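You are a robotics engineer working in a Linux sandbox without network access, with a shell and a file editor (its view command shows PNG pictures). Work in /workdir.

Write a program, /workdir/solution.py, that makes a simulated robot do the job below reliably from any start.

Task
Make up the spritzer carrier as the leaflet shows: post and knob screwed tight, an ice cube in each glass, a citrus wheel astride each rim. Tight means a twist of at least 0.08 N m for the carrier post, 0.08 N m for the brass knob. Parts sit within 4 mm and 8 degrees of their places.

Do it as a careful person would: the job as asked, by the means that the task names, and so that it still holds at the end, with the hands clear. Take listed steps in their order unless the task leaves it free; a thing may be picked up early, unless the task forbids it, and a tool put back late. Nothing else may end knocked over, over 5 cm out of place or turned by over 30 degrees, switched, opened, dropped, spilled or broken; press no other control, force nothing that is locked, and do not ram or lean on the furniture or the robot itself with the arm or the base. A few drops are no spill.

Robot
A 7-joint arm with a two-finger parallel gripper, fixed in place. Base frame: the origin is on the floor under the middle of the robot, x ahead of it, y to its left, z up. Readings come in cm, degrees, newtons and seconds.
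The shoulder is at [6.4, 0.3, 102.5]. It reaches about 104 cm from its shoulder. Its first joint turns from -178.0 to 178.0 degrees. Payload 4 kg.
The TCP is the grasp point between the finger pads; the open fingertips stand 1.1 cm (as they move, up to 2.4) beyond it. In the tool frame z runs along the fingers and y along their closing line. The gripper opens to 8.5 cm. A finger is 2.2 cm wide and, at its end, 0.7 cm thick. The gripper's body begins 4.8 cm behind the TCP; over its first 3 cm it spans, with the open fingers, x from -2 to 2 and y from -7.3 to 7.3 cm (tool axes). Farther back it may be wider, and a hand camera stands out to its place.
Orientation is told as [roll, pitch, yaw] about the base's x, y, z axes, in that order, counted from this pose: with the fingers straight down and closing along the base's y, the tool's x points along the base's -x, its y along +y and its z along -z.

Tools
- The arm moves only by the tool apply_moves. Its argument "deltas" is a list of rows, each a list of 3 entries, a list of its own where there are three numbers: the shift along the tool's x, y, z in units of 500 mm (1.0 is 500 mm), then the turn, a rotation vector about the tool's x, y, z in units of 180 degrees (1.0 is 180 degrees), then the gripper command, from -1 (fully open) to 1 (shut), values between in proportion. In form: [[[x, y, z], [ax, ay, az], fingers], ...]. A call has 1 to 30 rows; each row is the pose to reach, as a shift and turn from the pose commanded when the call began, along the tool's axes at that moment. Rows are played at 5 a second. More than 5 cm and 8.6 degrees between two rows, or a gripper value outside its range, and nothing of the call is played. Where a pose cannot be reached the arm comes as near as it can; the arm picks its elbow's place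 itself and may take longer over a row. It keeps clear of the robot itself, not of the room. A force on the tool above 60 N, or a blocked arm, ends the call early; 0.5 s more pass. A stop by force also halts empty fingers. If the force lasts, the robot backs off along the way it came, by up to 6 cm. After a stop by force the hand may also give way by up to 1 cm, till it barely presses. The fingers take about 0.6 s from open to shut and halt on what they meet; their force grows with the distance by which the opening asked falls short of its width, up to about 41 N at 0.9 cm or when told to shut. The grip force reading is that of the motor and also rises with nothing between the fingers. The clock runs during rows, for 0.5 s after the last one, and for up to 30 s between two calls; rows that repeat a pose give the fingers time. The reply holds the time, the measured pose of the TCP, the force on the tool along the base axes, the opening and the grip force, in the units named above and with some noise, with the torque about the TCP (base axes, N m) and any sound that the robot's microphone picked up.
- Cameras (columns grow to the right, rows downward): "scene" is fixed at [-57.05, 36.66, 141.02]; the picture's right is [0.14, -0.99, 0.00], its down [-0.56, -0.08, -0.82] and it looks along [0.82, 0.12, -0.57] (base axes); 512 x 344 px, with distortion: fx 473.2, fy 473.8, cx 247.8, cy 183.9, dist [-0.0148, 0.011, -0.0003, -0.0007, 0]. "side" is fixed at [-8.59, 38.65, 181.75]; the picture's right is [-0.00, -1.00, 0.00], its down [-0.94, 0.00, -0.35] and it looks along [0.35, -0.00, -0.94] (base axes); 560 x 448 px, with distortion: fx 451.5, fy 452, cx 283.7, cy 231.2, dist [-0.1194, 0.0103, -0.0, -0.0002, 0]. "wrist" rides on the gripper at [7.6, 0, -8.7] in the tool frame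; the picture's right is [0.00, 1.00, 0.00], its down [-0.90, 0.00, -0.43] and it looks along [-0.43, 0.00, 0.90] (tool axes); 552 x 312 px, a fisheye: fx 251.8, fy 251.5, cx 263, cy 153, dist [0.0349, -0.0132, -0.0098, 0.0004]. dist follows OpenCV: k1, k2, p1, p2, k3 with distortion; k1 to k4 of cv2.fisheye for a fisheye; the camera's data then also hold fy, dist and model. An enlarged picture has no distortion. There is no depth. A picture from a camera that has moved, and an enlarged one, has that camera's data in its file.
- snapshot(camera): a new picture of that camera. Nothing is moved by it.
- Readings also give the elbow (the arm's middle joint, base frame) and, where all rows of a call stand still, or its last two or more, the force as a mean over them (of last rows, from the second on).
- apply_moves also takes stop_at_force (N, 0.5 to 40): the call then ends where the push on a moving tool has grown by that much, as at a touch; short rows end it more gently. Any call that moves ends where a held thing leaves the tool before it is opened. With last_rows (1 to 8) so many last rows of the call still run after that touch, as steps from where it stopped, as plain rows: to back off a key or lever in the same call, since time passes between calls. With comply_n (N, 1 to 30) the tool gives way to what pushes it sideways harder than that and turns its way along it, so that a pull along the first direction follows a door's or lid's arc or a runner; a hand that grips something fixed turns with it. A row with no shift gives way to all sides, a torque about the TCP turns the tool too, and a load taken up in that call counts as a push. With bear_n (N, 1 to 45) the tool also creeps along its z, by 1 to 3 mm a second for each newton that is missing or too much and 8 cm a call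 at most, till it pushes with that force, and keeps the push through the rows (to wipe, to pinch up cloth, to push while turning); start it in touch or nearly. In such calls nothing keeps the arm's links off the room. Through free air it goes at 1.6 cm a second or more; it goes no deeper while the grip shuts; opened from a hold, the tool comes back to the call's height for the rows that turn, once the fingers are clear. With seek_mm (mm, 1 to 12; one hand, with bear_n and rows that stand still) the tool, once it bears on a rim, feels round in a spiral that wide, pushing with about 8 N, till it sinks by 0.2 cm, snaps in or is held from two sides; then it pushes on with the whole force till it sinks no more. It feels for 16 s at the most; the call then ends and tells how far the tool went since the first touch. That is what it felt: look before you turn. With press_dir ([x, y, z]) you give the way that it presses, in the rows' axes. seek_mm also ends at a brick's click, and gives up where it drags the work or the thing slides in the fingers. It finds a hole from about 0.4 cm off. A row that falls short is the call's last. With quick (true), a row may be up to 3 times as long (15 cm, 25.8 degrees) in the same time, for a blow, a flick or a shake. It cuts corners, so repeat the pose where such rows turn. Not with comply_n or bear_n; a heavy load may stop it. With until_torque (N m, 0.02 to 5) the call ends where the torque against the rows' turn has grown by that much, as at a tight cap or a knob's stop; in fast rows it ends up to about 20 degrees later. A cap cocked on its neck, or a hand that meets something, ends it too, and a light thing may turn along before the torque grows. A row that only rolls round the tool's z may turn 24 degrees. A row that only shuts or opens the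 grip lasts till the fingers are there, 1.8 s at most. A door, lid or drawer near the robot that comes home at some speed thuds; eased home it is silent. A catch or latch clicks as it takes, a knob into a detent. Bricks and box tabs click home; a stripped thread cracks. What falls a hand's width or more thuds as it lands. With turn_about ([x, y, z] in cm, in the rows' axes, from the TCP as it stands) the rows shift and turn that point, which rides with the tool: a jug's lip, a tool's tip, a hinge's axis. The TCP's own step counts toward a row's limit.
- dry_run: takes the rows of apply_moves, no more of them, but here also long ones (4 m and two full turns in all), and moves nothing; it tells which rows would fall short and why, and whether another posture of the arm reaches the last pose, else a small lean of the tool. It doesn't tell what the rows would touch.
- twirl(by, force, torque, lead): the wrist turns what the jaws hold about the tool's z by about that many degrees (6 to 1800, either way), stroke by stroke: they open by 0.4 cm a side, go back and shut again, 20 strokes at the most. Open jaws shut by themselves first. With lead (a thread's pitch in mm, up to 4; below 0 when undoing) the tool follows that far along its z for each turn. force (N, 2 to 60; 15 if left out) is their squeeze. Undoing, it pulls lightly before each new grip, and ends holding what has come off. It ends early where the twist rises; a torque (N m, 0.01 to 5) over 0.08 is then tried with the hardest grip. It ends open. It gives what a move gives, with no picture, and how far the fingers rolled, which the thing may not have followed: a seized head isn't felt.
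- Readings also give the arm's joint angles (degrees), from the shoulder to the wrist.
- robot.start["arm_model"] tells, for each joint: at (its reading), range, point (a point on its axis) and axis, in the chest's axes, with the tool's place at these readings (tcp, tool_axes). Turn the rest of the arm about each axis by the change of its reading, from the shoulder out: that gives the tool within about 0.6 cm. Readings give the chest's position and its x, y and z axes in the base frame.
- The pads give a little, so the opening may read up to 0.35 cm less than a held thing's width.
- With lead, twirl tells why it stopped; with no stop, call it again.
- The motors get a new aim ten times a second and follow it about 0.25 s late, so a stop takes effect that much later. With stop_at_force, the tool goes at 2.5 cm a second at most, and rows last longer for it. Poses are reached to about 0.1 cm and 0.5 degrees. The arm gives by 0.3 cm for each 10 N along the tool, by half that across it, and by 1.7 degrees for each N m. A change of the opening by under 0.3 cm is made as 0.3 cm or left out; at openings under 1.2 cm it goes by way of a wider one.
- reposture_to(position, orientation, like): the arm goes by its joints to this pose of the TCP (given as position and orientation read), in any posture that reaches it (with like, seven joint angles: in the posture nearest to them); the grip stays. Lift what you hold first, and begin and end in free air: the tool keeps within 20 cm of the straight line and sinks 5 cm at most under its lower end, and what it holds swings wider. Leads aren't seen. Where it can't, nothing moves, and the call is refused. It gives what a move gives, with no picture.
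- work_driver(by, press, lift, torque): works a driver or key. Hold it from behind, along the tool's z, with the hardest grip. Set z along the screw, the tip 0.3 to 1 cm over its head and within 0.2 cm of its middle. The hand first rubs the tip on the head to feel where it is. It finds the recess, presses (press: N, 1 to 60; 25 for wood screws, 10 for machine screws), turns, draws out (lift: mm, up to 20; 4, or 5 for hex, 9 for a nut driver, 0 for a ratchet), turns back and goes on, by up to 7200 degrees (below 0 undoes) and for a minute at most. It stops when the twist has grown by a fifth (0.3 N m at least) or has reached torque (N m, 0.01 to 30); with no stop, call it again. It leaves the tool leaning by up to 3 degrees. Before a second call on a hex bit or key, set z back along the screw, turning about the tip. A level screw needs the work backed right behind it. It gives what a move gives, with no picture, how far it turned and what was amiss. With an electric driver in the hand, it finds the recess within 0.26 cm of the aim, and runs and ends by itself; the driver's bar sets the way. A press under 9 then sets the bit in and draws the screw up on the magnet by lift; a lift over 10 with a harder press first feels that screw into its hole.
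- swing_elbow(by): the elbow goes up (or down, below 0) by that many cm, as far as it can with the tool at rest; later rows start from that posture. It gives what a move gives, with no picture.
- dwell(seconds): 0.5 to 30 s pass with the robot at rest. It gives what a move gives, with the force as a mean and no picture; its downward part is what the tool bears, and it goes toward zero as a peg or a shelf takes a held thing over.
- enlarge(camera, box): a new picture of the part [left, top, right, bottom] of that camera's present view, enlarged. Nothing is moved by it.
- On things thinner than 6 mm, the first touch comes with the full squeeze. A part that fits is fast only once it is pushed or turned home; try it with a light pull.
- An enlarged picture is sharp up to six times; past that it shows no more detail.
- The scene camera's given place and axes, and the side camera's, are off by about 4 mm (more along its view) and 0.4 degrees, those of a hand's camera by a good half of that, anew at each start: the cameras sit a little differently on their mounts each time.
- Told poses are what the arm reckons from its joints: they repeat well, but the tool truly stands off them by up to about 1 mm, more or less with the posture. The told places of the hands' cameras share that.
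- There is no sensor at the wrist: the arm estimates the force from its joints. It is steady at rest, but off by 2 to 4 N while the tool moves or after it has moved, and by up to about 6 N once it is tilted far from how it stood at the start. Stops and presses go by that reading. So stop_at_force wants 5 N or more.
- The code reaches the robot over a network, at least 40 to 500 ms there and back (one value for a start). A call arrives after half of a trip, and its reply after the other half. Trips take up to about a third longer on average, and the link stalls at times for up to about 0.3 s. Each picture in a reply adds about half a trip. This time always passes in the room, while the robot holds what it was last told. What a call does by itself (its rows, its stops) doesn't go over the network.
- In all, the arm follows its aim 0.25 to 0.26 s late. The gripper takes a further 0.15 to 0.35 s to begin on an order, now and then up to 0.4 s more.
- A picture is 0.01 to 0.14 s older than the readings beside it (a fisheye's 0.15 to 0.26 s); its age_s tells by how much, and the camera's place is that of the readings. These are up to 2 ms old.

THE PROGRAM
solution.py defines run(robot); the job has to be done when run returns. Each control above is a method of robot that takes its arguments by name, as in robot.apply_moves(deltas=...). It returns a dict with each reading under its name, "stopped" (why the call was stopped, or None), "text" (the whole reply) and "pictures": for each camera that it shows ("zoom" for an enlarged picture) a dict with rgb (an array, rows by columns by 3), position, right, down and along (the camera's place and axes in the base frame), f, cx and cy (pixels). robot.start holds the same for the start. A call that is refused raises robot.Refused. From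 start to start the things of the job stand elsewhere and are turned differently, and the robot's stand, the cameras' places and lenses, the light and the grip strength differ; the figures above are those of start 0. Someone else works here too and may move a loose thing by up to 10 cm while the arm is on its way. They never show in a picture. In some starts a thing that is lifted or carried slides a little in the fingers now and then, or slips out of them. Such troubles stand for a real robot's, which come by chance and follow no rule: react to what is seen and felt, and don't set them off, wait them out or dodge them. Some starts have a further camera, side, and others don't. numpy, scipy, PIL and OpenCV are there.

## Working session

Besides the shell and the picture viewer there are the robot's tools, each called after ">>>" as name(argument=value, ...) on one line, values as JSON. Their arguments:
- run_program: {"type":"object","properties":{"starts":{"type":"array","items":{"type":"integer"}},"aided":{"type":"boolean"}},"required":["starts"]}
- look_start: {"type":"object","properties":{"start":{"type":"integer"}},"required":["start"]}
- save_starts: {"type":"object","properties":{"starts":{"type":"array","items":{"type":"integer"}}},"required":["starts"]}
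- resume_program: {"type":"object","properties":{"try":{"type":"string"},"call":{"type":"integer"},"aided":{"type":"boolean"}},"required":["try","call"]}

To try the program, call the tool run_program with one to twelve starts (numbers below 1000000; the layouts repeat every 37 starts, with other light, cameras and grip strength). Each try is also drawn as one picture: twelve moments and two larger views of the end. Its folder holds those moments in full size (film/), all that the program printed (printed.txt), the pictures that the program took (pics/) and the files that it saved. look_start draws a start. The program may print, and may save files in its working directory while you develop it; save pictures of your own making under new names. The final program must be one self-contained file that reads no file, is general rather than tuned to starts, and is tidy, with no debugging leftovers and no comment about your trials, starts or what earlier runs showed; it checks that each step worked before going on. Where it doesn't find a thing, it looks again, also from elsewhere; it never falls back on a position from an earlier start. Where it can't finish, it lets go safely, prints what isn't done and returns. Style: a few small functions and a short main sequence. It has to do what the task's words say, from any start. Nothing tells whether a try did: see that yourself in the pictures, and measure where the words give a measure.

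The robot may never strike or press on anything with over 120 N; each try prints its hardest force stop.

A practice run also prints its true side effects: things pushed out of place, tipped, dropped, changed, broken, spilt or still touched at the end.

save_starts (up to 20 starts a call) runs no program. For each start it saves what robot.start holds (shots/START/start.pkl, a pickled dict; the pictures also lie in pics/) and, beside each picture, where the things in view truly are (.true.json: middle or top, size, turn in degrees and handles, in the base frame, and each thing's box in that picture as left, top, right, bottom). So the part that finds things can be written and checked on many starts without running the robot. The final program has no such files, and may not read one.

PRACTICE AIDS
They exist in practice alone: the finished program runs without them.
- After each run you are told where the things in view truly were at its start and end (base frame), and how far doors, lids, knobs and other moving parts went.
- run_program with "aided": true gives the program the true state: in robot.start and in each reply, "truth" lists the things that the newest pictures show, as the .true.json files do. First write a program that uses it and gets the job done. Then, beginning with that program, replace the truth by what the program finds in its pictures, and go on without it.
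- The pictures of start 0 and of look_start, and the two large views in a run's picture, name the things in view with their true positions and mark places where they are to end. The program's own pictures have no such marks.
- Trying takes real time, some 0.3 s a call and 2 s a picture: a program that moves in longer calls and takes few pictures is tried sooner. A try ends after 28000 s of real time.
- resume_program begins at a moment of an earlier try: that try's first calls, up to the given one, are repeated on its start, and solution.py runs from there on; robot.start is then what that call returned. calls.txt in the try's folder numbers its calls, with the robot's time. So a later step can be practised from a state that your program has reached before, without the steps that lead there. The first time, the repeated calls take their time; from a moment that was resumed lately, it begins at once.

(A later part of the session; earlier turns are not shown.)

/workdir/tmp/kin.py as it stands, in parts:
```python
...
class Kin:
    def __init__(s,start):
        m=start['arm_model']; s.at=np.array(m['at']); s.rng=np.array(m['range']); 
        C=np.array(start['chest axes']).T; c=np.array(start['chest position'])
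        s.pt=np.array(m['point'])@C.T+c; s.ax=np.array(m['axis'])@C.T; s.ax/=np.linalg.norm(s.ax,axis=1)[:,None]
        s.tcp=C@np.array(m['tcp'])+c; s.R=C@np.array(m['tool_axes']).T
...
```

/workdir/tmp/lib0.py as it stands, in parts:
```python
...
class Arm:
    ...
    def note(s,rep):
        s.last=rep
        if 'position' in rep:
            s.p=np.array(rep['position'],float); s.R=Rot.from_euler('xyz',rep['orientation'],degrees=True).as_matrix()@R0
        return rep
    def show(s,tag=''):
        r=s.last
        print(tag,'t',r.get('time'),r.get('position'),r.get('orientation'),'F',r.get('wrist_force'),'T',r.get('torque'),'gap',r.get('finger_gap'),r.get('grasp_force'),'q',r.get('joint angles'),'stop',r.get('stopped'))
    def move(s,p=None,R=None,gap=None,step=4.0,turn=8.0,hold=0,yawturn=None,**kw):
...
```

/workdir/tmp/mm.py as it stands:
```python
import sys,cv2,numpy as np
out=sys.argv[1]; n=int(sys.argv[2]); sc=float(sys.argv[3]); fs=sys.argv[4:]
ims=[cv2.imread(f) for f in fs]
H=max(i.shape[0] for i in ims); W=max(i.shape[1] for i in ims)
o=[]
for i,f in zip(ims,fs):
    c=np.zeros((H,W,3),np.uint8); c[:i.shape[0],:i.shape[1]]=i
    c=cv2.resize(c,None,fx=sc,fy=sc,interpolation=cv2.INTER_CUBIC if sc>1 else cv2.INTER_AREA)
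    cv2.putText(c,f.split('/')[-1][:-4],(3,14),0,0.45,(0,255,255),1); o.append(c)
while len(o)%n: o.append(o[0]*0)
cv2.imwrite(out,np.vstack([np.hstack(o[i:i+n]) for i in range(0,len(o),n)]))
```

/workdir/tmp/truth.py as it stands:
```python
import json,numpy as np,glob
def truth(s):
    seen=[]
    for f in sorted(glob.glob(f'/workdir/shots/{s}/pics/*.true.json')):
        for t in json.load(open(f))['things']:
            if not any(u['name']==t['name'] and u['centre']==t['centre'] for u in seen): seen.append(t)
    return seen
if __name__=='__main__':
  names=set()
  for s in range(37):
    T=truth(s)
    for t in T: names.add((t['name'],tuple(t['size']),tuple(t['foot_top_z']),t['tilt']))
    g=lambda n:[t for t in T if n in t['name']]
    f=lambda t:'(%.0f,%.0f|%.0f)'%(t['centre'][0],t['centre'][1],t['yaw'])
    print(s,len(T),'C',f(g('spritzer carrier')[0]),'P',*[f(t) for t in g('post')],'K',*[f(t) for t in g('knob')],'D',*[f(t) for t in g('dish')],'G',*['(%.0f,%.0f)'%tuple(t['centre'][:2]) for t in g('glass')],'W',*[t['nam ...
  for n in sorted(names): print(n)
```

```bash
cd /workdir; d=$(ls -d runs/* | tail -1); cat $d/log.txt | cut -c1-300; python3 tmp/mm.py tmp/a.png 4 0.7 $d/pics/*zoom.png
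```

```text
zero rows
[25.0, 45.0, 107.98] [-0.2, 0.1, -119.9] 8.52 [-0.4, -0.6, 0.4] 9.3
[25.0, 45.0, 107.98] [-0.2, 0.0, -119.9] 8.52 [-0.4, -0.6, 0.4] 10.3
[25.0, 45.0, 107.98] [-0.2, 0.0, -119.9] 8.52 [-0.4, -0.6, 0.3] 11.4
[25.0, 45.0, 107.98] [-0.2, 0.0, -119.9] 8.52 [-0.4, -0.6, 0.4] 12.4
zero rows x3
[25.0, 45.0, 107.98] [-0.2, 0.0, -119.9] 8.52 [-0.4, -0.7, 0.4] 13.8
[25.0, 45.0, 107.98] [-0.2, 0.0, -119.9] 8.52 [-0.5, -0.6, 0.4] 15.2
[25.0, 45.0, 107.98] [-0.2, 0.0, -119.9] 8.52 [-0.5, -0.6, 0.5] 16.6
grip
[25.0, 45.0, 107.98] [-0.2, 0.1, -119.9] 4.23 [-0.5, -0.6, 0.5] 18.0
[25.0, 45.0, 107.98] [-0.2, 0.1, -119.9] 2.16 [-0.5, -0.6, 0.4] 19.6
[25.0, 45.0, 107.98] [-0.2, 0.1, -119.9] 8.52 [-0.5, -0.6, 0.4] 21.4
z to and fro
[25.02, 45.0, 106.05] [-0.2, 0.0, -119.9] 8.52 [-0.2, 0.4, -0.1] 22.4
[25.01, 44.96, 107.98] [-0.2, 0.1, -119.9] 8.52 [-0.7, 0.4, -1.1] 23.5
[24.98, 44.95, 106.01] [-0.2, 0.0, -119.9] 8.52 [-0.6, 1.1, 0.6] 24.5
[24.99, 44.97, 107.98] [-0.2, 0.1, -119.9] 8.52 [0.0, 0.2, -0.2] 25.5
[25.01, 44.98, 106.02] [-0.2, 0.0, -119.9] 8.52 [-0.1, 1.0, 0.0] 26.6
[24.99, 45.0, 108.01] [-0.2, 0.1, -119.9] 8.52 [-0.9, 0.4, -0.4] 27.6
tiny x
[24.99, 44.99, 107.97] [-0.2, 0.0, -119.9] 8.52 [-0.9, 0.3, -0.2] 28.6
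[25.09, 45.12, 107.97] [-0.2, 0.0, -119.9] 8.52 [-0.9, 0.4, -0.3] 29.7
[25.08, 45.12, 107.99] [-0.2, 0.1, -119.9] 8.52 [-0.9, 0.4, -0.4] 30.7
[25.08, 45.12, 107.98] [-0.2, 0.1, -119.9] 8.52 [-0.9, 0.5, -0.3] 31.8
[25.11, 45.23, 108.01] [-0.2, 0.1, -119.8] 8.52 [-1.6, 0.3, 0.0] 32.8
[25.16, 45.2, 107.99] [-0.2, 0.0, -119.9] 8.52 [-1.6, 0.4, 0.2] 33.8
z to and fro, held
[25.15, 45.21, 106.05] [-0.2, 0.0, -119.9] 8.52 [0.7, 0.6, -0.2] 35.4
[25.15, 45.23, 108.0] [0.0, 0.0, -119.9] 8.52 [-0.3, 0.5, 0.6] 37.1
[25.16, 45.28, 106.0] [0.0, 0.0, -119.9] 8.52 [-1.5, 1.9, 0.0] 38.8
[25.15, 45.27, 108.02] [0.0, 0.0, -119.9] 8.52 [-0.4, 0.6, -1.1] 40.4
[25.2, 45.22, 105.97] [0.0, 0.0, -119.9] 8.52 [-0.7, 0.4, -0.2] 42.0
[25.21, 45.25, 108.01] [0.0, 0.0, -119.9] 8.52 [-0.2, 0.3, -0.7] 43.6
z to and fro, guarded
[25.15, 45.26, 105.98] [0.0, -0.1, -119.9] 8.52 [-0.2, 1.6, 0.8] 45.2
[25.16, 45.25, 107.98] [0.0, 0.0, -119.9] 8.52 [0.0, -0.1, -0.1] 46.9
[25.18, 45.25, 105.98] [0.0, -0.1, -119.9] 8.52 [0.4, 1.1, 0.1] 48.5
[25.18, 45.27, 108.0] [0.0, 0.0, -119.9] 8.52 [-2.1, 1.4, 0.2] 50.1
[176, 0, 376, 60] 576.9 235.5 601.4 (552, 552, 3)
[100, 0, 426, 312] 311.4 275.8 268.9 (552, 552, 3)
[0, 0, 552, 312] 128.7 275.8 275.8 (552, 552, 3)
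[240, 130, 280, 170] 2059.2 300.5 300.5 (552, 552, 3)
 t 55.2 [25.0, 44.99, 107.99] [0.0, -0.2, -30.0] F [-0.3, 0.8, 0.5] T [-0.11, 0.0, -0.12] gap 8.52 0.0 q [55.5, 26.0, -19.8, 68.2, 8.8, 87.3, 76.1] stop None
     ["joints allow a turn about the tool's z of: [270.0, -130.0]"]
 t 56.3 [24.99, 45.0, 107.99] [-0.1, -0.3, -30.2] F [-0.3, 0.9, 0.6] T [-0.11, 0.0, -0.06] gap 8.52 0.0 q [55.6, 26.1, -19.8, 68.1, 8.8, 87.4, 75.9] stop None
     ['out of reach, approached as far as the arm can: row 1']
 t 61.5 [32.59, 51.8, 99.94] [11.9, -41.2, 97.7] F [-0.1, 2.4, -1.3] T [0.01, 0.14, -0.04] gap 8.52 0.1 q [21.4, 96.5, -141.0, 89.1, 92.2, 98.4, 175.4] stop None
     ['out of reach, approached as far as the arm can: row 19 (row 19: joint 7 at its end (1 is at the shoulder); short by 0.9 cm and 10.0 degrees)', "joints allow a turn about the tool's z of: [350.0, 0.0]"]
 t 73.7 [28.99, 48.46, 103.72] [0.1, -19.9, -120.0] F [-0.8, 0.6, -0.7] T [-0.11, -0.14, 0.0] gap 8.52 0.0 q [63.6, 51.6, -0.8, 30.8, -0.8, 117.4, -4.4] stop None
     ['out of reach, approached as far as the arm can: row 3 (row 3: joint 6 at its end (1 is at the shoulder); short by 0.9 cm and 3.0 degrees)', "joints allow a turn about the tool's z of: [170.0, -180.0]"]
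 t 75.2 [33.96, 53.01, 98.46] [-0.4, -0.2, -120.3] F [0.1, 0.8, 0.6] T [-0.07, 0.04, -0.01] gap 8.52 0.1 q [61.4, 43.2, -1.1, 53.6, 0.3, 83.4, -2.5] stop None
     ["joints allow a turn about the tool's z of: [190.0, -200.0]"]
 t 77.5 [34.0, 52.97, 98.57] [0.4, 45.3, -119.8] F [-1.4, 0.8, -0.5] T [0.04, 0.02, -0.27] gap 8.52 0.0 q [68.4, 20.8, 6.6, 112.4, 7.3, 1.7, -10.4] stop None
     ["joints allow a turn about the tool's z of: [250.0, -260.0]"]
```

View /workdir/tmp/a.png

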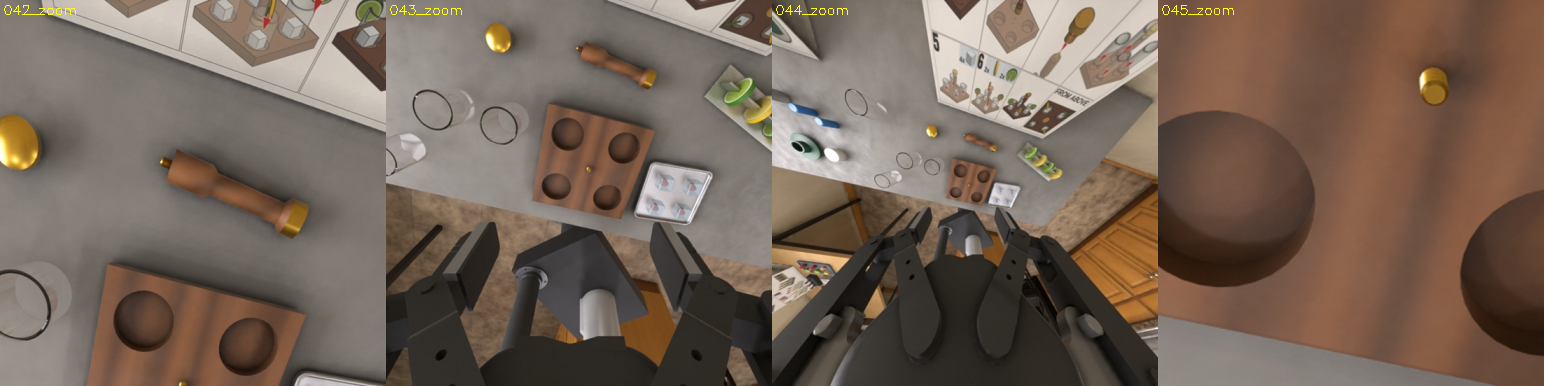

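```bash
cd /workdir; cat > tmp/d.py <<'E'
import sys; sys.path.insert(0,'tmp')
from truth import *; import pickle
az=lambda p:np.degrees(np.arctan2(p[1],p[0]-6)); rr=lambda p:np.hypot(p[0]-6,p[1])
for s in range(37):
    d=pickle.load(open(f'shots/{s}/start.pkl','rb')); c=d['pictures']['scene']
    H=c['position']+c['along']*(74-c['position'][2])/c['along'][2]
    T=[t for t in truth(s) if t['name'] not in('leaflet','chiller cap','garnish holder')]
    A=[az(t['centre'])-az(H) for t in T]; 
    car=[t for t in T if t['name']=='spritzer carrier'][0]
    pk=[np.array(car['centre'][:2])+7.35*np.array([np.cos(a),np.sin(a)]) for a in np.radians(car['yaw']+45+90*np.arange(4))]
    g=lambda n:[round(rr(t['centre'])) for t in T if n in t['name']]
    L=[t for t in truth(s) if t['name']=='leaflet']
    print(s,'aim az %.0f r %.0f'%(az(H),rr(H)),'daz %.0f %.0f'%(min(A),max(A)),'car %.0f %.0f pk %.1f'%(az(car['centre'])-az(H),rr(car['centre']),max(map(rr,pk))),'post',g('post'),'knob',g('knob'),'gl',sorted(g('glass')),'wh',min(g('wheel')),max(g('wheel')),'cube',min(g('cube')),max(g('cube')),[(l['centre'][:2],l['yaw']) for l in L])
E
python3 tmp/d.py
```

```text
0 aim az 56 r 61 daz -32 45 car 9 42 pk 48.3 post [59] knob [65] gl [54, 59, 59, 78] wh 58 59 cube 34 41 []
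1 aim az 50 r 60 daz -27 35 car 6 66 pk 72.7 post [70] knob [82] gl [48, 59, 64, 80] wh 68 72 cube 47 54 []
2 aim az 48 r 52 daz -38 39 car -3 52 pk 57.2 post [36] knob [57] gl [40, 47, 64, 69] wh 55 62 cube 41 50 [([59.7, 54.5], -37.0)]
3 aim az 48 r 53 daz -38 42 car 9 49 pk 54.9 post [35] knob [68] gl [28, 46, 55, 65] wh 58 59 cube 39 47 []
4 aim az 48 r 56 daz -43 33 car -4 53 pk 60.6 post [34] knob [79] gl [32, 41, 50, 56] wh 59 69 cube 45 53 [([66.1, 51.9], -47.0)]
5 aim az 47 r 60 daz -33 37 car -5 47 pk 53.7 post [55] knob [69] gl [45, 58, 70, 71] wh 68 78 cube 50 57 []
6 aim az 58 r 53 daz -38 38 car 3 46 pk 52.3 post [56] knob [73] gl [56, 65, 68, 73] wh 54 63 cube 37 45 []
7 aim az 48 r 49 daz -40 33 car -11 40 pk 45.5 post [65] knob [64] gl [52, 55, 56, 78] wh 64 70 cube 48 55 []
8 aim az 48 r 59 daz -41 32 car -3 52 pk 58.0 post [42] knob [67] gl [44, 53, 59, 70] wh 56 65 cube 41 49 [([64.2, 54.4], -45.0)]
9 aim az 52 r 63 daz -35 39 car -7 54 pk 59.6 post [65] knob [59] gl [51, 55, 71, 76] wh 68 74 cube 53 60 []
10 aim az 34 r 58 daz -23 43 car 6 58 pk 64.0 post [71] knob [45] gl [51, 53, 60, 64] wh 67 70 cube 47 54 []
11 aim az 43 r 53 daz -30 44 car 3 53 pk 59.3 post [71] knob [81] gl [47, 53, 63, 71] wh 66 69 cube 45 53 []
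12 aim az 49 r 57 daz -23 33 car 14 47 pk 52.9 post [78] knob [60] gl [56, 69, 72, 88] wh 63 64 cube 42 49 []
13 aim az 59 r 53 daz -35 35 car 1 51 pk 58.0 post [68] knob [86] gl [54, 69, 70, 75] wh 58 64 cube 42 49 []
14 aim az 41 r 54 daz -28 48 car 5 53 pk 58.9 post [60] knob [43] gl [37, 39, 52, 75] wh 65 67 cube 46 54 []
15 aim az 42 r 64 daz -26 38 car 8 58 pk 65.1 post [66] knob [63] gl [39, 41, 49, 71] wh 67 72 cube 50 58 []
16 aim az 35 r 64 daz -26 44 car 6 47 pk 53.1 post [72] knob [63] gl [49, 56, 66, 72] wh 64 75 cube 48 57 []
17 aim az 55 r 60 daz -33 43 car 7 53 pk 59.2 post [81] knob [72] gl [58, 59, 61, 67] wh 62 63 cube 39 46 []
18 aim az 49 r 41 daz -38 40 car 3 37 pk 42.8 post [50] knob [41] gl [45, 55, 57, 64] wh 52 59 cube 35 44 []
19 aim az 38 r 56 daz -26 44 car 9 56 pk 62.6 post [73] knob [69] gl [39, 42, 56, 61] wh 64 73 cube 47 56 []
20 aim az 41 r 60 daz -31 33 car 3 61 pk 66.4 post [71] knob [43] gl [41, 52, 61, 68] wh 69 76 cube 52 59 []
21 aim az 50 r 56 daz -29 41 car 6 56 pk 62.1 post [73] knob [54] gl [40, 55, 65, 71] wh 60 61 cube 39 47 []
22 aim az 41 r 55 daz -31 46 car 2 59 pk 65.5 post [69] knob [71] gl [39, 53, 57, 63] wh 62 74 cube 48 56 []
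23 aim az 40 r 65 daz -22 37 car 8 62 pk 67.2 post [61] knob [67] gl [42, 43, 46, 81] wh 63 71 cube 48 55 []
24 aim az 48 r 63 daz -28 39 car 5 59 pk 66.5 post [73] knob [48] gl [40, 59, 62, 77] wh 65 71 cube 45 53 []
25 aim az 46 r 54 daz -35 38 car -4 55 pk 61.0 post [71] knob [63] gl [54, 60, 70, 80] wh 71 72 cube 55 63 []
26 aim az 47 r 58 daz -33 44 car 7 58 pk 64.8 post [44] knob [82] gl [37, 41, 51, 58] wh 55 59 cube 39 48 []
27 aim az 37 r 64 daz -23 38 car 7 43 pk 48.8 post [59] knob [67] gl [51, 61, 68, 83] wh 64 74 cube 47 56 []
28 aim az 48 r 59 daz -35 36 car -1 55 pk 60.6 post [48] knob [58] gl [39, 58, 66, 68] wh 62 70 cube 44 52 []
29 aim az 51 r 52 daz -38 41 car 6 50 pk 56.1 post [73] knob [58] gl [37, 38, 45, 55] wh 55 65 cube 41 49 []
30 aim az 60 r 69 daz -35 20 car -5 66 pk 72.8 post [81] knob [51] gl [47, 67, 72, 83] wh 69 70 cube 49 56 []
31 aim az 49 r 53 daz -34 44 car 2 48 pk 54.6 post [75] knob [33] gl [47, 51, 61, 62] wh 60 60 cube 41 49 []
32 aim az 56 r 57 daz -38 43 car 1 53 pk 59.5 post [77] knob [35] gl [30, 41, 55, 62] wh 56 60 cube 34 42 []
33 aim az 47 r 62 daz -31 42 car 4 48 pk 54.8 post [56] knob [43] gl [53, 64, 68, 83] wh 60 63 cube 39 47 []
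34 aim az 46 r 57 daz -32 43 car 1 57 pk 62.5 post [57] knob [44] gl [36, 59, 62, 74] wh 66 67 cube 47 54 []
35 aim az 37 r 71 daz -21 41 car 12 60 pk 66.0 post [42] knob [68] gl [47, 56, 68, 80] wh 65 75 cube 48 55 []
36 aim az 46 r 68 daz -28 38 car 6 57 pk 63.4 post [62] knob [60] gl [45, 69, 71, 88] wh 62 65 cube 42 49 []
```

```bash
cd /workdir; mkdir -p src; cat > src/a_geom.py <<'E'
"""Makes up the spritzer carrier: post, knob, four glasses, four ice cubes, four citrus wheels.

Lengths are in cm and angles in degrees. A pose is a 4 x 4 matrix in the base frame.
"""
from itertools import product

import cv2
import numpy as np
from scipy import ndimage
from scipy.optimize import least_squares
from scipy.spatial import ConvexHull
from scipy.spatial.transform import Rotation

TABLE = 74.0
UP = np.array([0.0, 0.0, 1.0])
inv, norm = np.linalg.inv, np.linalg.norm


class Trouble(Exception):
    """A step did not work as planned."""


# ---------------------------------------------------------------- geometry

def wrap(angle, period=360.0):
    return (angle + period / 2) % period - period / 2


def heading(angle):
    return np.array([np.cos(np.radians(angle)), np.sin(np.radians(angle)), 0.0])


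def bearing(vector):
    return np.degrees(np.arctan2(vector[1], vector[0]))


def angle_between(a, b):
    return np.degrees(np.arccos(np.clip(a @ b / norm(a) / norm(b), -1, 1)))


def shift(x=0.0, y=0.0, z=0.0):
    pose = np.eye(4)
    pose[:3, 3] = x, y, z
    return pose


def turn(axis, angle):
    i, j = {"x": (1, 2), "y": (2, 0), "z": (0, 1)}[axis]
    c, s = np.cos(np.radians(angle)), np.sin(np.radians(angle))
    pose = np.eye(4)
    pose[i, i], pose[i, j], pose[j, i], pose[j, j] = c, -s, s, c
    return pose


def nudge(six):
    """The pose made of a shift and a rotation vector."""
    pose = shift(*six[:3])
    pose[:3, :3] = cv2.Rodrigues(np.radians(np.asarray(six[3:], float)))[0]
    return pose


def difference(a, b):
    """Shift and rotation vector that lead from pose a to pose b, in a's axes."""
    step = inv(a) @ b
    return np.r_[step[:3, 3], Rotation.from_matrix(step[:3, :3]).as_rotvec(degrees=True)]


def near(a, b, distance, angle):
    six = difference(a, b)
    return norm(six[:3]) <= distance and norm(six[3:]) <= angle


def apply(pose, points):
    return np.asarray(points) @ pose[:3, :3].T + pose[:3, 3]


def raised(pose, height):
    return shift(z=height) @ pose


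def hand(side, lean=0.0):
    """Tool axes with the camera toward the bearing side and the fingers leaning that way."""
    return turn("z", side) @ turn("x", 180) @ turn("y", lean)
E
cat > tmp/arm0.py <<'E'
class Kinematics:
    """The arm in its elbow-up posture."""
    def __init__(self, start):
        model = start["arm_model"]
        points = np.array(model["point"])
        self.shoulder = np.array(start["chest position"]) + [points[0, 0], points[0, 1], points[1, 2]]
        self.upper, self.fore = norm(points[3] - points[1]), norm(points[5] - points[3])
        self.hand = norm(model["tcp"] - points[5])
    def joints(self, pose):
        v = pose[:3, 3] - self.hand * pose[:3, 2] - self.shoulder
        d = np.clip(norm(v), 15, self.upper + self.fore - 1e-3)
        corner = lambda a, b, c: np.degrees(np.arccos((a * a + b * b - c * c) / (2 * a * b)))
        q1, q2 = bearing(v), angle_between(v, UP) - corner(self.upper, d, self.fore)
        q4 = 180 - corner(self.upper, self.fore, d)
        m = (turn("z", q1) @ turn("y", q2 + q4)).T[:3, :3] @ pose[:3, :3]
        return np.array([q1, q2, 0, q4, -bearing(m[:, 2]), angle_between(m[:, 2], UP), -bearing([m[2, 0], -m[2, 1]])])
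    def pose(self, q):
        return (shift(*self.shoulder) @ turn("z", q[0]) @ turn("y", q[1]) @ shift(z=self.upper) @ turn("z", -q[2])
                @ turn("y", q[3]) @ shift(z=self.fore) @ turn("z", -q[4]) @ turn("y", q[5]) @ turn("z", 180 - q[6]) @ shift(z=self.hand))
class Arm0(Kinematics):
    def __init__(s,robot):
        super().__init__(robot.start); s.robot=robot; s.gap=8.5; s.aim=None; s.note(robot.start)
    def note(s,r,aim=None):
        s.reply=r; s.at=shift(*r['position']); s.at[:3,:3]=Rotation.from_euler('xyz',r['orientation'],degrees=True).as_matrix()@np.diag([-1.,1,-1])
        s.aim=s.at if aim is None or not near(aim,s.at,0.3,1) else aim@nudge(0.3*difference(aim,s.at)); return r
    def play(s,poses,**kw):
        for i in range(0,len(poses),30):
            ch=poses[i:i+30]; rows=[]
            for p in ch:
                d=difference(s.aim,p); rows.append([list(d[:3]/50),list(d[3:]/180),float(np.clip(1-2*s.gap/8.5,-1,1))])
            r=s.note(s.robot.apply_moves(deltas=rows,**kw),ch[-1])
        return r
    def line(s,goal,step=4.0,**kw):
        d=difference(s.aim,goal); n=max(1,int(np.ceil(max(norm(d[:3])/step,norm(d[3:])/8))))
        return s.play([s.aim@nudge(d*k/n) for k in range(1,n+1)],**kw)
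    def sweep(s,goal):
        a,b=s.joints(s.aim),s.joints(goal); n=2
        while True:
            P=[s.pose(a+(b-a)*k/n) for k in range(n+1)]
            if all(near(p,q,4,7.5) for p,q in zip(P,P[1:])): break
            n+=1
        r=s.play(P[1:])
        if not near(s.at,goal,0.4,1.5): raise Trouble(r['text'])
    def repose(s,goal):
        rpy=Rotation.from_matrix(goal[:3,:3]@np.diag([-1.,1,-1])).as_euler('xyz',degrees=True)
        return s.note(s.robot.reposture_to(position=goal[:3,3].tolist(),orientation=rpy.tolist(),like=s.joints(goal).tolist()),goal)
    def grip(s,gap): s.gap=gap; return s.play([s.aim])
    def show(s,tag=''):
        r=s.reply
        print(tag,'t',r.get('time'),r.get('position'),r.get('orientation'),'F',r.get('wrist_force'),'T',r.get('torque'),'gap',r.get('finger_gap'),r.get('grasp_force'),'q',r.get('joint angles'),r.get('stopped') or '',[l for l in r['text'].split('\n') if l.split(':')[0] not in ('time','position','orientation','wrist_force','mean force','torque','finger_gap','grasp_force','joint angles','elbow','chest position','chest axes',"joints allow a turn about the tool's z of")] or '')
    def zoom(s,point=None,half=None,box=None):
        if box is None:
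            x,y,z=apply(inv(s.at@shift(7.6,0,-8.7)@turn('y',-25.6)),point); x,y=y,-x
            r=np.hypot(x,y); th=np.arctan2(r,z); u=263+252*th*x/r; v=153+252*th*y/r; h=252*np.arctan(half/np.hypot(r,z))
            box=[max(0,u-h),max(0,v-h),min(552,u+h),min(312,v+h)]
        r=s.robot.enlarge(camera='wrist',box=[int(b) for b in box])
        return dict(r['pictures']['zoom'],tool=s.at,gap=s.reply['finger_gap'],truth=r.get('truth'))
import pickle,sys
def things(rep,n): return [t for t in rep['truth'] if n in t['name']]
E
cat > tmp/t.py <<'E'
exec(open('/workdir/src/a_geom.py').read()); exec(open('/workdir/tmp/arm0.py').read())
np.set_printoptions(precision=2,suppress=True)
d=pickle.load(open('shots/2/start.pkl','rb')); k=Arm0(type('R',(),{'start':d}))
print(k.joints(k.at),d['joint angles'],k.pose(np.array(d['joint angles'])),k.at,k.upper,k.fore,k.hand)
P=shift(30,40,90)@hand(100,30); print(difference(P,k.pose(k.joints(P))),k.joints(P))
E
python3 tmp/t.py
cat > solution.py <<'E'
exec(open('/workdir/src/a_geom.py').read()); exec(open('/workdir/tmp/arm0.py').read())
def run(robot):
    sys.stdout=open('log.txt','w')
    a=Arm0(robot); out={'survey':[],'calib':[],'close':[]}
    c=robot.start['pictures']['scene']; H=c['position']+c['along']*(74-c['position'][2])/c['along'][2]
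    az=bearing(H-a.shoulder); foot=a.shoulder*[1,1,0]
    for i,(da,r,lean) in enumerate([(0,42,0),(-30,42,0),(-30,62,20),(-8,62,20),(14,62,20),(36,62,20),(30,42,0)]):
        P=shift(*(foot+r*heading(az+da)+110*UP))@hand(az+da,lean)
        (a.sweep if i else a.repose)(P); a.show()
        out['survey'].append(a.zoom(box=[118,0,408,250]))
    car=things(robot.start,'spritzer carrier')[0]; C=np.array(car['centre']); az=bearing(C-a.shoulder)
    for da in (135,45,-45,-135):
        a.sweep(shift(C[0],C[1],96)@hand(az+da)); a.show()
        out['calib'].append(a.zoom(C+UP,13))
    for n,zs,half in (('post',8,9),('knob',6,3.5),('glass',6,6),('cube',6,3.5),('lime',6,4)):
        t=min(things(robot.start,n),key=lambda t:norm(t['centre']-a.shoulder),default=None)
        if t is None: continue
        c=np.array(t['centre']); az=bearing(c-a.shoulder)
        for da,lean in ((0,0),(0,25),(70,0)):
            P=shift(c[0],c[1],92)@hand(az+da,lean)
            if a.joints(P)[3]<20: continue
            a.sweep(P); out['close'].append(dict(a.zoom(c,half),name=n))
    pickle.dump(out,open('data.pkl','wb')); sys.stdout.flush()
E
```

```text
[ 62.05  17.41   0.    88.3   -0.    74.29 117.95] [60.0, 17.5, -2.6, 88.2, 0.8, 74.3, 117.3] [[ -1.     0.    -0.    26.22]
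 [  0.     1.     0.    37.88]
 [  0.     0.    -1.   103.17]
 [  0.     0.     0.     1.  ]] [[ -1.     0.     0.    26.1 ]
 [  0.     1.     0.    37.87]
 [  0.     0.    -1.   103.17]
 [  0.     0.     0.     1.  ]] 42.07187778076943 31.445168150289796 30.950001615508842
[ 0.  0.  0. -0.  0.  0.] [ 42.85  23.13   0.   117.69 -51.28  32.57  99.71]
```

>>> run_program(starts=[0,2,8,17], aided=true)

```text
start 0: the program ran to its end; ended at 88 s after 52 calls; force stops 0; side effects: none; picture: runs/008_start0/film.png
truly, at the start (base frame, cm): spritzer carrier middle [23.4, 37.8, 76.0], turned -133.0 degrees; spritzer glass middle [-5.1, 58.3, 78.2], turned -19.0 degrees; berry ice cube middle [31.4, 22.4, 75.9], turned -46.0 degrees; lime wheel middle [51.7, 37.3, 76.9], turned 28.0 degrees; spritzer glass middle [8.3, 77.5, 78.2], turned -112.0 degrees; berry ice cube middle [36.0, 18.6, 75.9], turned -42.0 degrees; lemon wheel middle [54.1, 32.6, 76.9], turned 28.0 degrees; spritzer glass middle [15.5, 52.7, 78.2], turned 99.0 degrees; berry ice cube middle [35.2, 27.0, 75.9], turned -38.0 degrees; lime wheel middle [56.5, 28.0, 76.9], turned 28.0 degrees; spritzer glass middle [8.4, 59.4, 78.2], turned -35.0 degrees; berry ice cube middle [39.8, 23.2, 75.9], turned -34.0 degrees; lemon wheel middle [59.0, 23.4, 76.9], turned 28.0 degrees; carrier post middle [35.7, 51.1, 75.4], turned 129.0 degrees; brass knob middle [21.5, 63.2, 75.6], turned -137.0 degrees; ice dish middle [35.6, 22.8, 74.6], turned -40.0 degrees
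truly, at the end (base frame, cm): spritzer carrier middle [23.4, 37.8, 76.0], turned -133.0 degrees; spritzer glass middle [-5.1, 58.3, 78.2], turned -19.0 degrees; berry ice cube middle [31.4, 22.4, 75.9], turned -46.0 degrees; lime wheel middle [51.7, 37.3, 76.9], turned 28.0 degrees; spritzer glass middle [8.3, 77.5, 78.2], turned -112.0 degrees; berry ice cube middle [36.0, 18.6, 75.9], turned -42.0 degrees; lemon wheel middle [54.1, 32.6, 76.9], turned 28.0 degrees; spritzer glass middle [15.5, 52.7, 78.2], turned 99.0 degrees; berry ice cube middle [35.2, 27.0, 75.9], turned -38.0 degrees; lime wheel middle [56.5, 28.0, 76.9], turned 28.0 degrees; spritzer glass middle [8.4, 59.4, 78.2], turned -35.0 degrees; berry ice cube middle [39.8, 23.2, 75.9], turned -34.0 degrees; lemon wheel middle [59.0, 23.4, 76.9], turned 28.0 degrees; carrier post middle [35.7, 51.1, 75.4], turned 129.0 degrees; brass knob middle [21.5, 63.2, 75.6], turned -137.0 degrees; garnish holder middle [55.3, 30.3, 75.8], turned -62.0 degrees

start 2: the program ran to its end; ended at 85 s after 52 calls; force stops 0; side effects: none; picture: runs/008_start2/film.png
truly, at the start (base frame, cm): spritzer carrier middle [42.7, 36.3, 76.0], turned -43.0 degrees; spritzer glass middle [16.7, 45.8, 78.2], turned -53.0 degrees; berry ice cube middle [45.7, 11.4, 75.9], turned -43.0 degrees; lime wheel middle [54.7, 25.0, 76.9], turned 48.0 degrees; spritzer glass middle [18.2, 68.0, 78.2], turned 40.0 degrees; berry ice cube middle [50.5, 7.8, 75.9], turned -39.0 degrees; lemon wheel middle [58.5, 21.5, 76.9], turned 48.0 degrees; spritzer glass middle [27.0, 60.2, 78.2], turned -33.0 degrees; berry ice cube middle [49.3, 16.2, 75.9], turned -35.0 degrees; lime wheel middle [62.4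, 18.1, 76.9], turned 48.0 degrees; spritzer glass middle [11.8, 39.4, 78.2], turned 48.0 degrees; berry ice cube middle [54.1, 12.6, 75.9], turned -31.0 degrees; lemon wheel middle [66.3, 14.6, 76.9], turned 48.0 degrees; carrier post middle [18.1, 34.3, 75.2], turned 156.0 degrees; brass knob middle [9.0, 57.4, 75.6], turned -120.0 degrees; leaflet middle [59.7, 54.5, 87.3], turned -37.0 degrees
truly, at the end (base frame, cm): spritzer carrier middle [42.7, 36.3, 76.0], turned -43.0 degrees; spritzer glass middle [16.7, 45.8, 78.2], turned -53.0 degrees; berry ice cube middle [45.7, 11.4, 75.9], turned -43.0 degrees; lime wheel middle [54.7, 25.0, 76.9], turned 48.0 degrees; spritzer glass middle [18.2, 68.0, 78.2], turned 40.0 degrees; berry ice cube middle [50.5, 7.8, 75.9], turned -39.0 degrees; lemon wheel middle [58.5, 21.5, 76.9], turned 48.0 degrees; spritzer glass middle [27.0, 60.2, 78.2], turned -33.0 degrees; berry ice cube middle [49.3, 16.2, 75.9], turned -35.0 degrees; lime wheel middle [62.4, 18.1, 76.9], turned 48.0 degrees; spritzer glass middle [11.8, 39.4, 78.2], turned 48.0 degrees; berry ice cube middle [54.1, 12.6, 75.9], turned -31.0 degrees; lemon wheel middle [66.3, 14.6, 76.9], turned 48.0 degrees; carrier post middle [18.1, 34.3, 75.2], turned 156.0 degrees; brass knob middle [9.0, 57.4, 75.6], turned -120.0 degrees; garnish holder middle [60.5, 19.8, 75.8], turned -42.0 degrees

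start 8: the program ran to its end; ended at 78 s after 52 calls; force stops 0; side effects: none; picture: runs/008_start8/film.png
truly, at the start (base frame, cm): spritzer carrier middle [42.3, 36.8, 76.0], turned -57.0 degrees; spritzer glass middle [13.2, 43.4, 78.2], turned -23.0 degrees; berry ice cube middle [45.4, 9.8, 75.9], turned -49.0 degrees; lime wheel middle [57.7, 21.8, 76.9], turned 54.0 degrees; spritzer glass middle [27.9, 48.6, 78.2], turned 146.0 degrees; berry ice cube middle [49.7, 5.7, 75.9], turned -45.0 degrees; lemon wheel middle [61.9, 18.8, 76.9], turned 54.0 degrees; spritzer glass middle [23.7, 68.0, 78.2], turned 45.0 degrees; berry ice cube middle [49.5, 14.1, 75.9], turned -41.0 degrees; lime wheel middle [66.1, 15.7, 76.9], turned 54.0 degrees; spritzer glass middle [16.8, 57.7, 78.2], turned 143.0 degrees; berry ice cube middle [53.9, 10.0, 75.9], turned -37.0 degrees; lemon wheel middle [70.2, 12.6, 76.9], turned 54.0 degrees; carrier post middle [20.3, 39.2, 75.4], turned -129.0 degrees; brass knob middle [38.0, 58.6, 75.6], turned -173.0 degrees; leaflet middle [64.2, 54.4, 87.3], turned -45.0 degrees
truly, at the end (base frame, cm): spritzer carrier middle [42.3, 36.8, 76.0], turned -57.0 degrees; spritzer glass middle [13.2, 43.4, 78.2], turned -23.0 degrees; berry ice cube middle [45.4, 9.8, 75.9], turned -49.0 degrees; lime wheel middle [57.7, 21.8, 76.9], turned 54.0 degrees; spritzer glass middle [27.9, 48.6, 78.2], turned 146.0 degrees; berry ice cube middle [49.7, 5.7, 75.9], turned -45.0 degrees; lemon wheel middle [61.9, 18.8, 76.9], turned 54.0 degrees; spritzer glass middle [23.7, 68.0, 78.2], turned 45.0 degrees; berry ice cube middle [49.5, 14.1, 75.9], turned -41.0 degrees; lime wheel middle [66.1, 15.7, 76.9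], turned 54.0 degrees; spritzer glass middle [16.8, 57.7, 78.2], turned 143.0 degrees; berry ice cube middle [53.9, 10.0, 75.9], turned -37.0 degrees; lemon wheel middle [70.2, 12.6, 76.9], turned 54.0 degrees; carrier post middle [20.3, 39.2, 75.4], turned -129.0 degrees; brass knob middle [38.0, 58.6, 75.6], turned -173.0 degrees; garnish holder middle [64.0, 17.2, 75.8], turned -36.0 degrees

start 17: the program ran to its end; ended at 59 s after 44 calls; force stops 0; side effects: none; picture: runs/008_start17/film.png
truly, at the start (base frame, cm): spritzer carrier middle [31.0, 46.7, 76.0], turned 141.0 degrees; spritzer glass middle [16.3, 65.7, 78.2], turned 149.0 degrees; berry ice cube middle [35.8, 24.6, 75.9], turned -36.0 degrees; lime wheel middle [56.7, 38.0, 76.9], turned 23.0 degrees; spritzer glass middle [7.3, 57.8, 78.2], turned -32.0 degrees; berry ice cube middle [41.0, 21.6, 75.9], turned -32.0 degrees; lemon wheel middle [58.7, 33.3, 76.9], turned 23.0 degrees; spritzer glass middle [19.4, 57.6, 78.2], turned -45.0 degrees; berry ice cube middle [38.8, 29.8, 75.9], turned -28.0 degrees; lime wheel middle [60.8, 28.5, 76.9], turned 23.0 degrees; spritzer glass middle [-2.3, 60.5, 78.2], turned -54.0 degrees; berry ice cube middle [44.0, 26.8, 75.9], turned -24.0 degrees; lemon wheel middle [62.9, 23.7, 76.9], turned 23.0 degrees; carrier post middle [25.6, 78.3, 75.4], turned -5.0 degrees; brass knob middle [30.2, 67.5, 75.6], turned -83.0 degrees; ice dish middle [39.9, 25.7, 74.6], turned -30.0 degrees
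truly, at the end (base frame, cm): spritzer carrier middle [31.0, 46.7, 76.0], turned 141.0 degrees; spritzer glass middle [16.3, 65.7, 78.2], turned 149.0 degrees; berry ice cube middle [35.8, 24.6, 75.9], turned -36.0 degrees; lime wheel middle [56.7, 38.0, 76.9], turned 23.0 degrees; spritzer glass middle [7.3, 57.8, 78.2], turned -32.0 degrees; berry ice cube middle [41.0, 21.6, 75.9], turned -32.0 degrees; lemon wheel middle [58.7, 33.3, 76.9], turned 23.0 degrees; spritzer glass middle [19.4, 57.6, 78.2], turned -45.0 degrees; berry ice cube middle [38.8, 29.8, 75.9], turned -28.0 degrees; lime wheel middle [60.8, 28.5, 76.9], turned 23.0 degrees; spritzer glass middle [-2.3, 60.5, 78.2], turned -54.0 degrees; berry ice cube middle [44.0, 26.8, 75.9], turned -24.0 degrees; lemon wheel middle [62.9, 23.7, 76.9], turned 23.0 degrees; carrier post middle [25.6, 78.3, 75.4], turned -5.0 degrees; brass knob middle [30.2, 67.5, 75.6], turned -83.0 degrees; garnish holder middle [59.8, 30.9, 75.8], turned -67.0 degrees
```

```bash
cd /workdir; cut -c1-200 runs/008_start2/log.txt; python3 tmp/mm.py tmp/a.png 4 0.72 $(ls runs/008_start2/pics/*zoom.png | head -11);  python3 tmp/mm.py tmp/b.png 5 0.62 $(ls runs/008_start0/pics/*zoom.png | tail -15)
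```

```text
 t 6.8 [34.04, 31.26, 109.99] [-0.2, 0.1, -131.9] F [0.0, 1.1, -0.7] T [-0.13, 0.07, 0.19] gap 8.52 0.0 q [48.0, 14.5, 0.4, 79.6, -0.3, 85.7, 0.5]  
 t 9.4 [45.91, 13.02, 109.98] [0.1, -0.1, -161.8] F [-1.2, 0.4, -0.9] T [-0.11, -0.2, -0.02] gap 8.52 0.1 q [27.1, 14.6, 12.5, 79.8, -3.1, 86.1, 3.4]  
 t 12.0 [65.02, 19.32, 109.98] [-0.2, 19.8, -162.0] F [1.5, 1.7, -2.9] T [-0.11, 0.05, 0.08] gap 8.52 0.1 q [24.0, 28.6, 11.3, 62.2, -7.0, 69.9, 4.4]  
 t 14.5 [53.4, 40.02, 110.04] [0.1, 20.0, -139.9] F [1.1, -0.2, -1.3] T [-0.05, 0.18, 0.06] gap 8.52 0.0 q [42.1, 28.3, 3.7, 62.4, -2.2, 69.4, 1.4]  
 t 16.9 [34.98, 54.88, 109.98] [0.4, 19.9, -117.9] F [0.8, 1.6, -2.3] T [-0.07, 0.12, 0.1] gap 8.52 0.1 q [61.6, 28.5, -1.4, 62.3, 1.4, 69.3, -0.9]  
 t 19.4 [12.32, 61.62, 109.95] [0.2, 20.3, -95.7] F [0.4, 0.7, -0.3] T [-0.1, 0.19, 0.09] gap 8.52 0.0 q [79.1, 28.5, -9.2, 62.9, 5.7, 68.7, -3.3]  
 t 21.9 [14.71, 40.95, 109.93] [-0.3, 0.2, -101.8] F [-1.0, 1.7, -0.2] T [-0.31, -0.09, 0.09] gap 8.52 0.0 q [70.7, 14.7, -9.4, 79.7, 2.1, 85.5, -1.7]  
 t 26.0 [42.71, 36.25, 95.97] [-0.2, 0.0, -0.3] F [1.6, -1.0, 1.8] T [0.28, 0.13, 0.21] gap 8.52 0.1 q [32.4, 33.8, -20.9, 78.4, 12.3, 70.1, 125.5]  
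 t 29.9 [42.65, 36.29, 96.01] [-0.1, -0.1, -90.2] F [0.6, 0.5, -0.7] T [-0.23, -0.03, 0.11] gap 8.52 0.1 q [45.2, 32.0, 1.2, 78.9, -0.6, 69.3, 45.7]  
 t 33.8 [42.74, 36.26, 96.02] [-0.1, -0.1, 179.6] F [-1.3, 0.7, 0.0] T [-0.17, -0.18, 0.04] gap 8.52 0.1 q [58.1, 32.7, 23.0, 79.6, -13.1, 70.2, -34.4]  
 t 37.5 [42.72, 36.33, 96.06] [-0.3, 0.1, 89.8] F [-0.3, 2.1, -0.2] T [-0.24, -0.18, 0.07] gap 8.52 0.0 q [70.4, 36.6, 45.1, 80.2, -25.8, 73.6, -114.0]  
```

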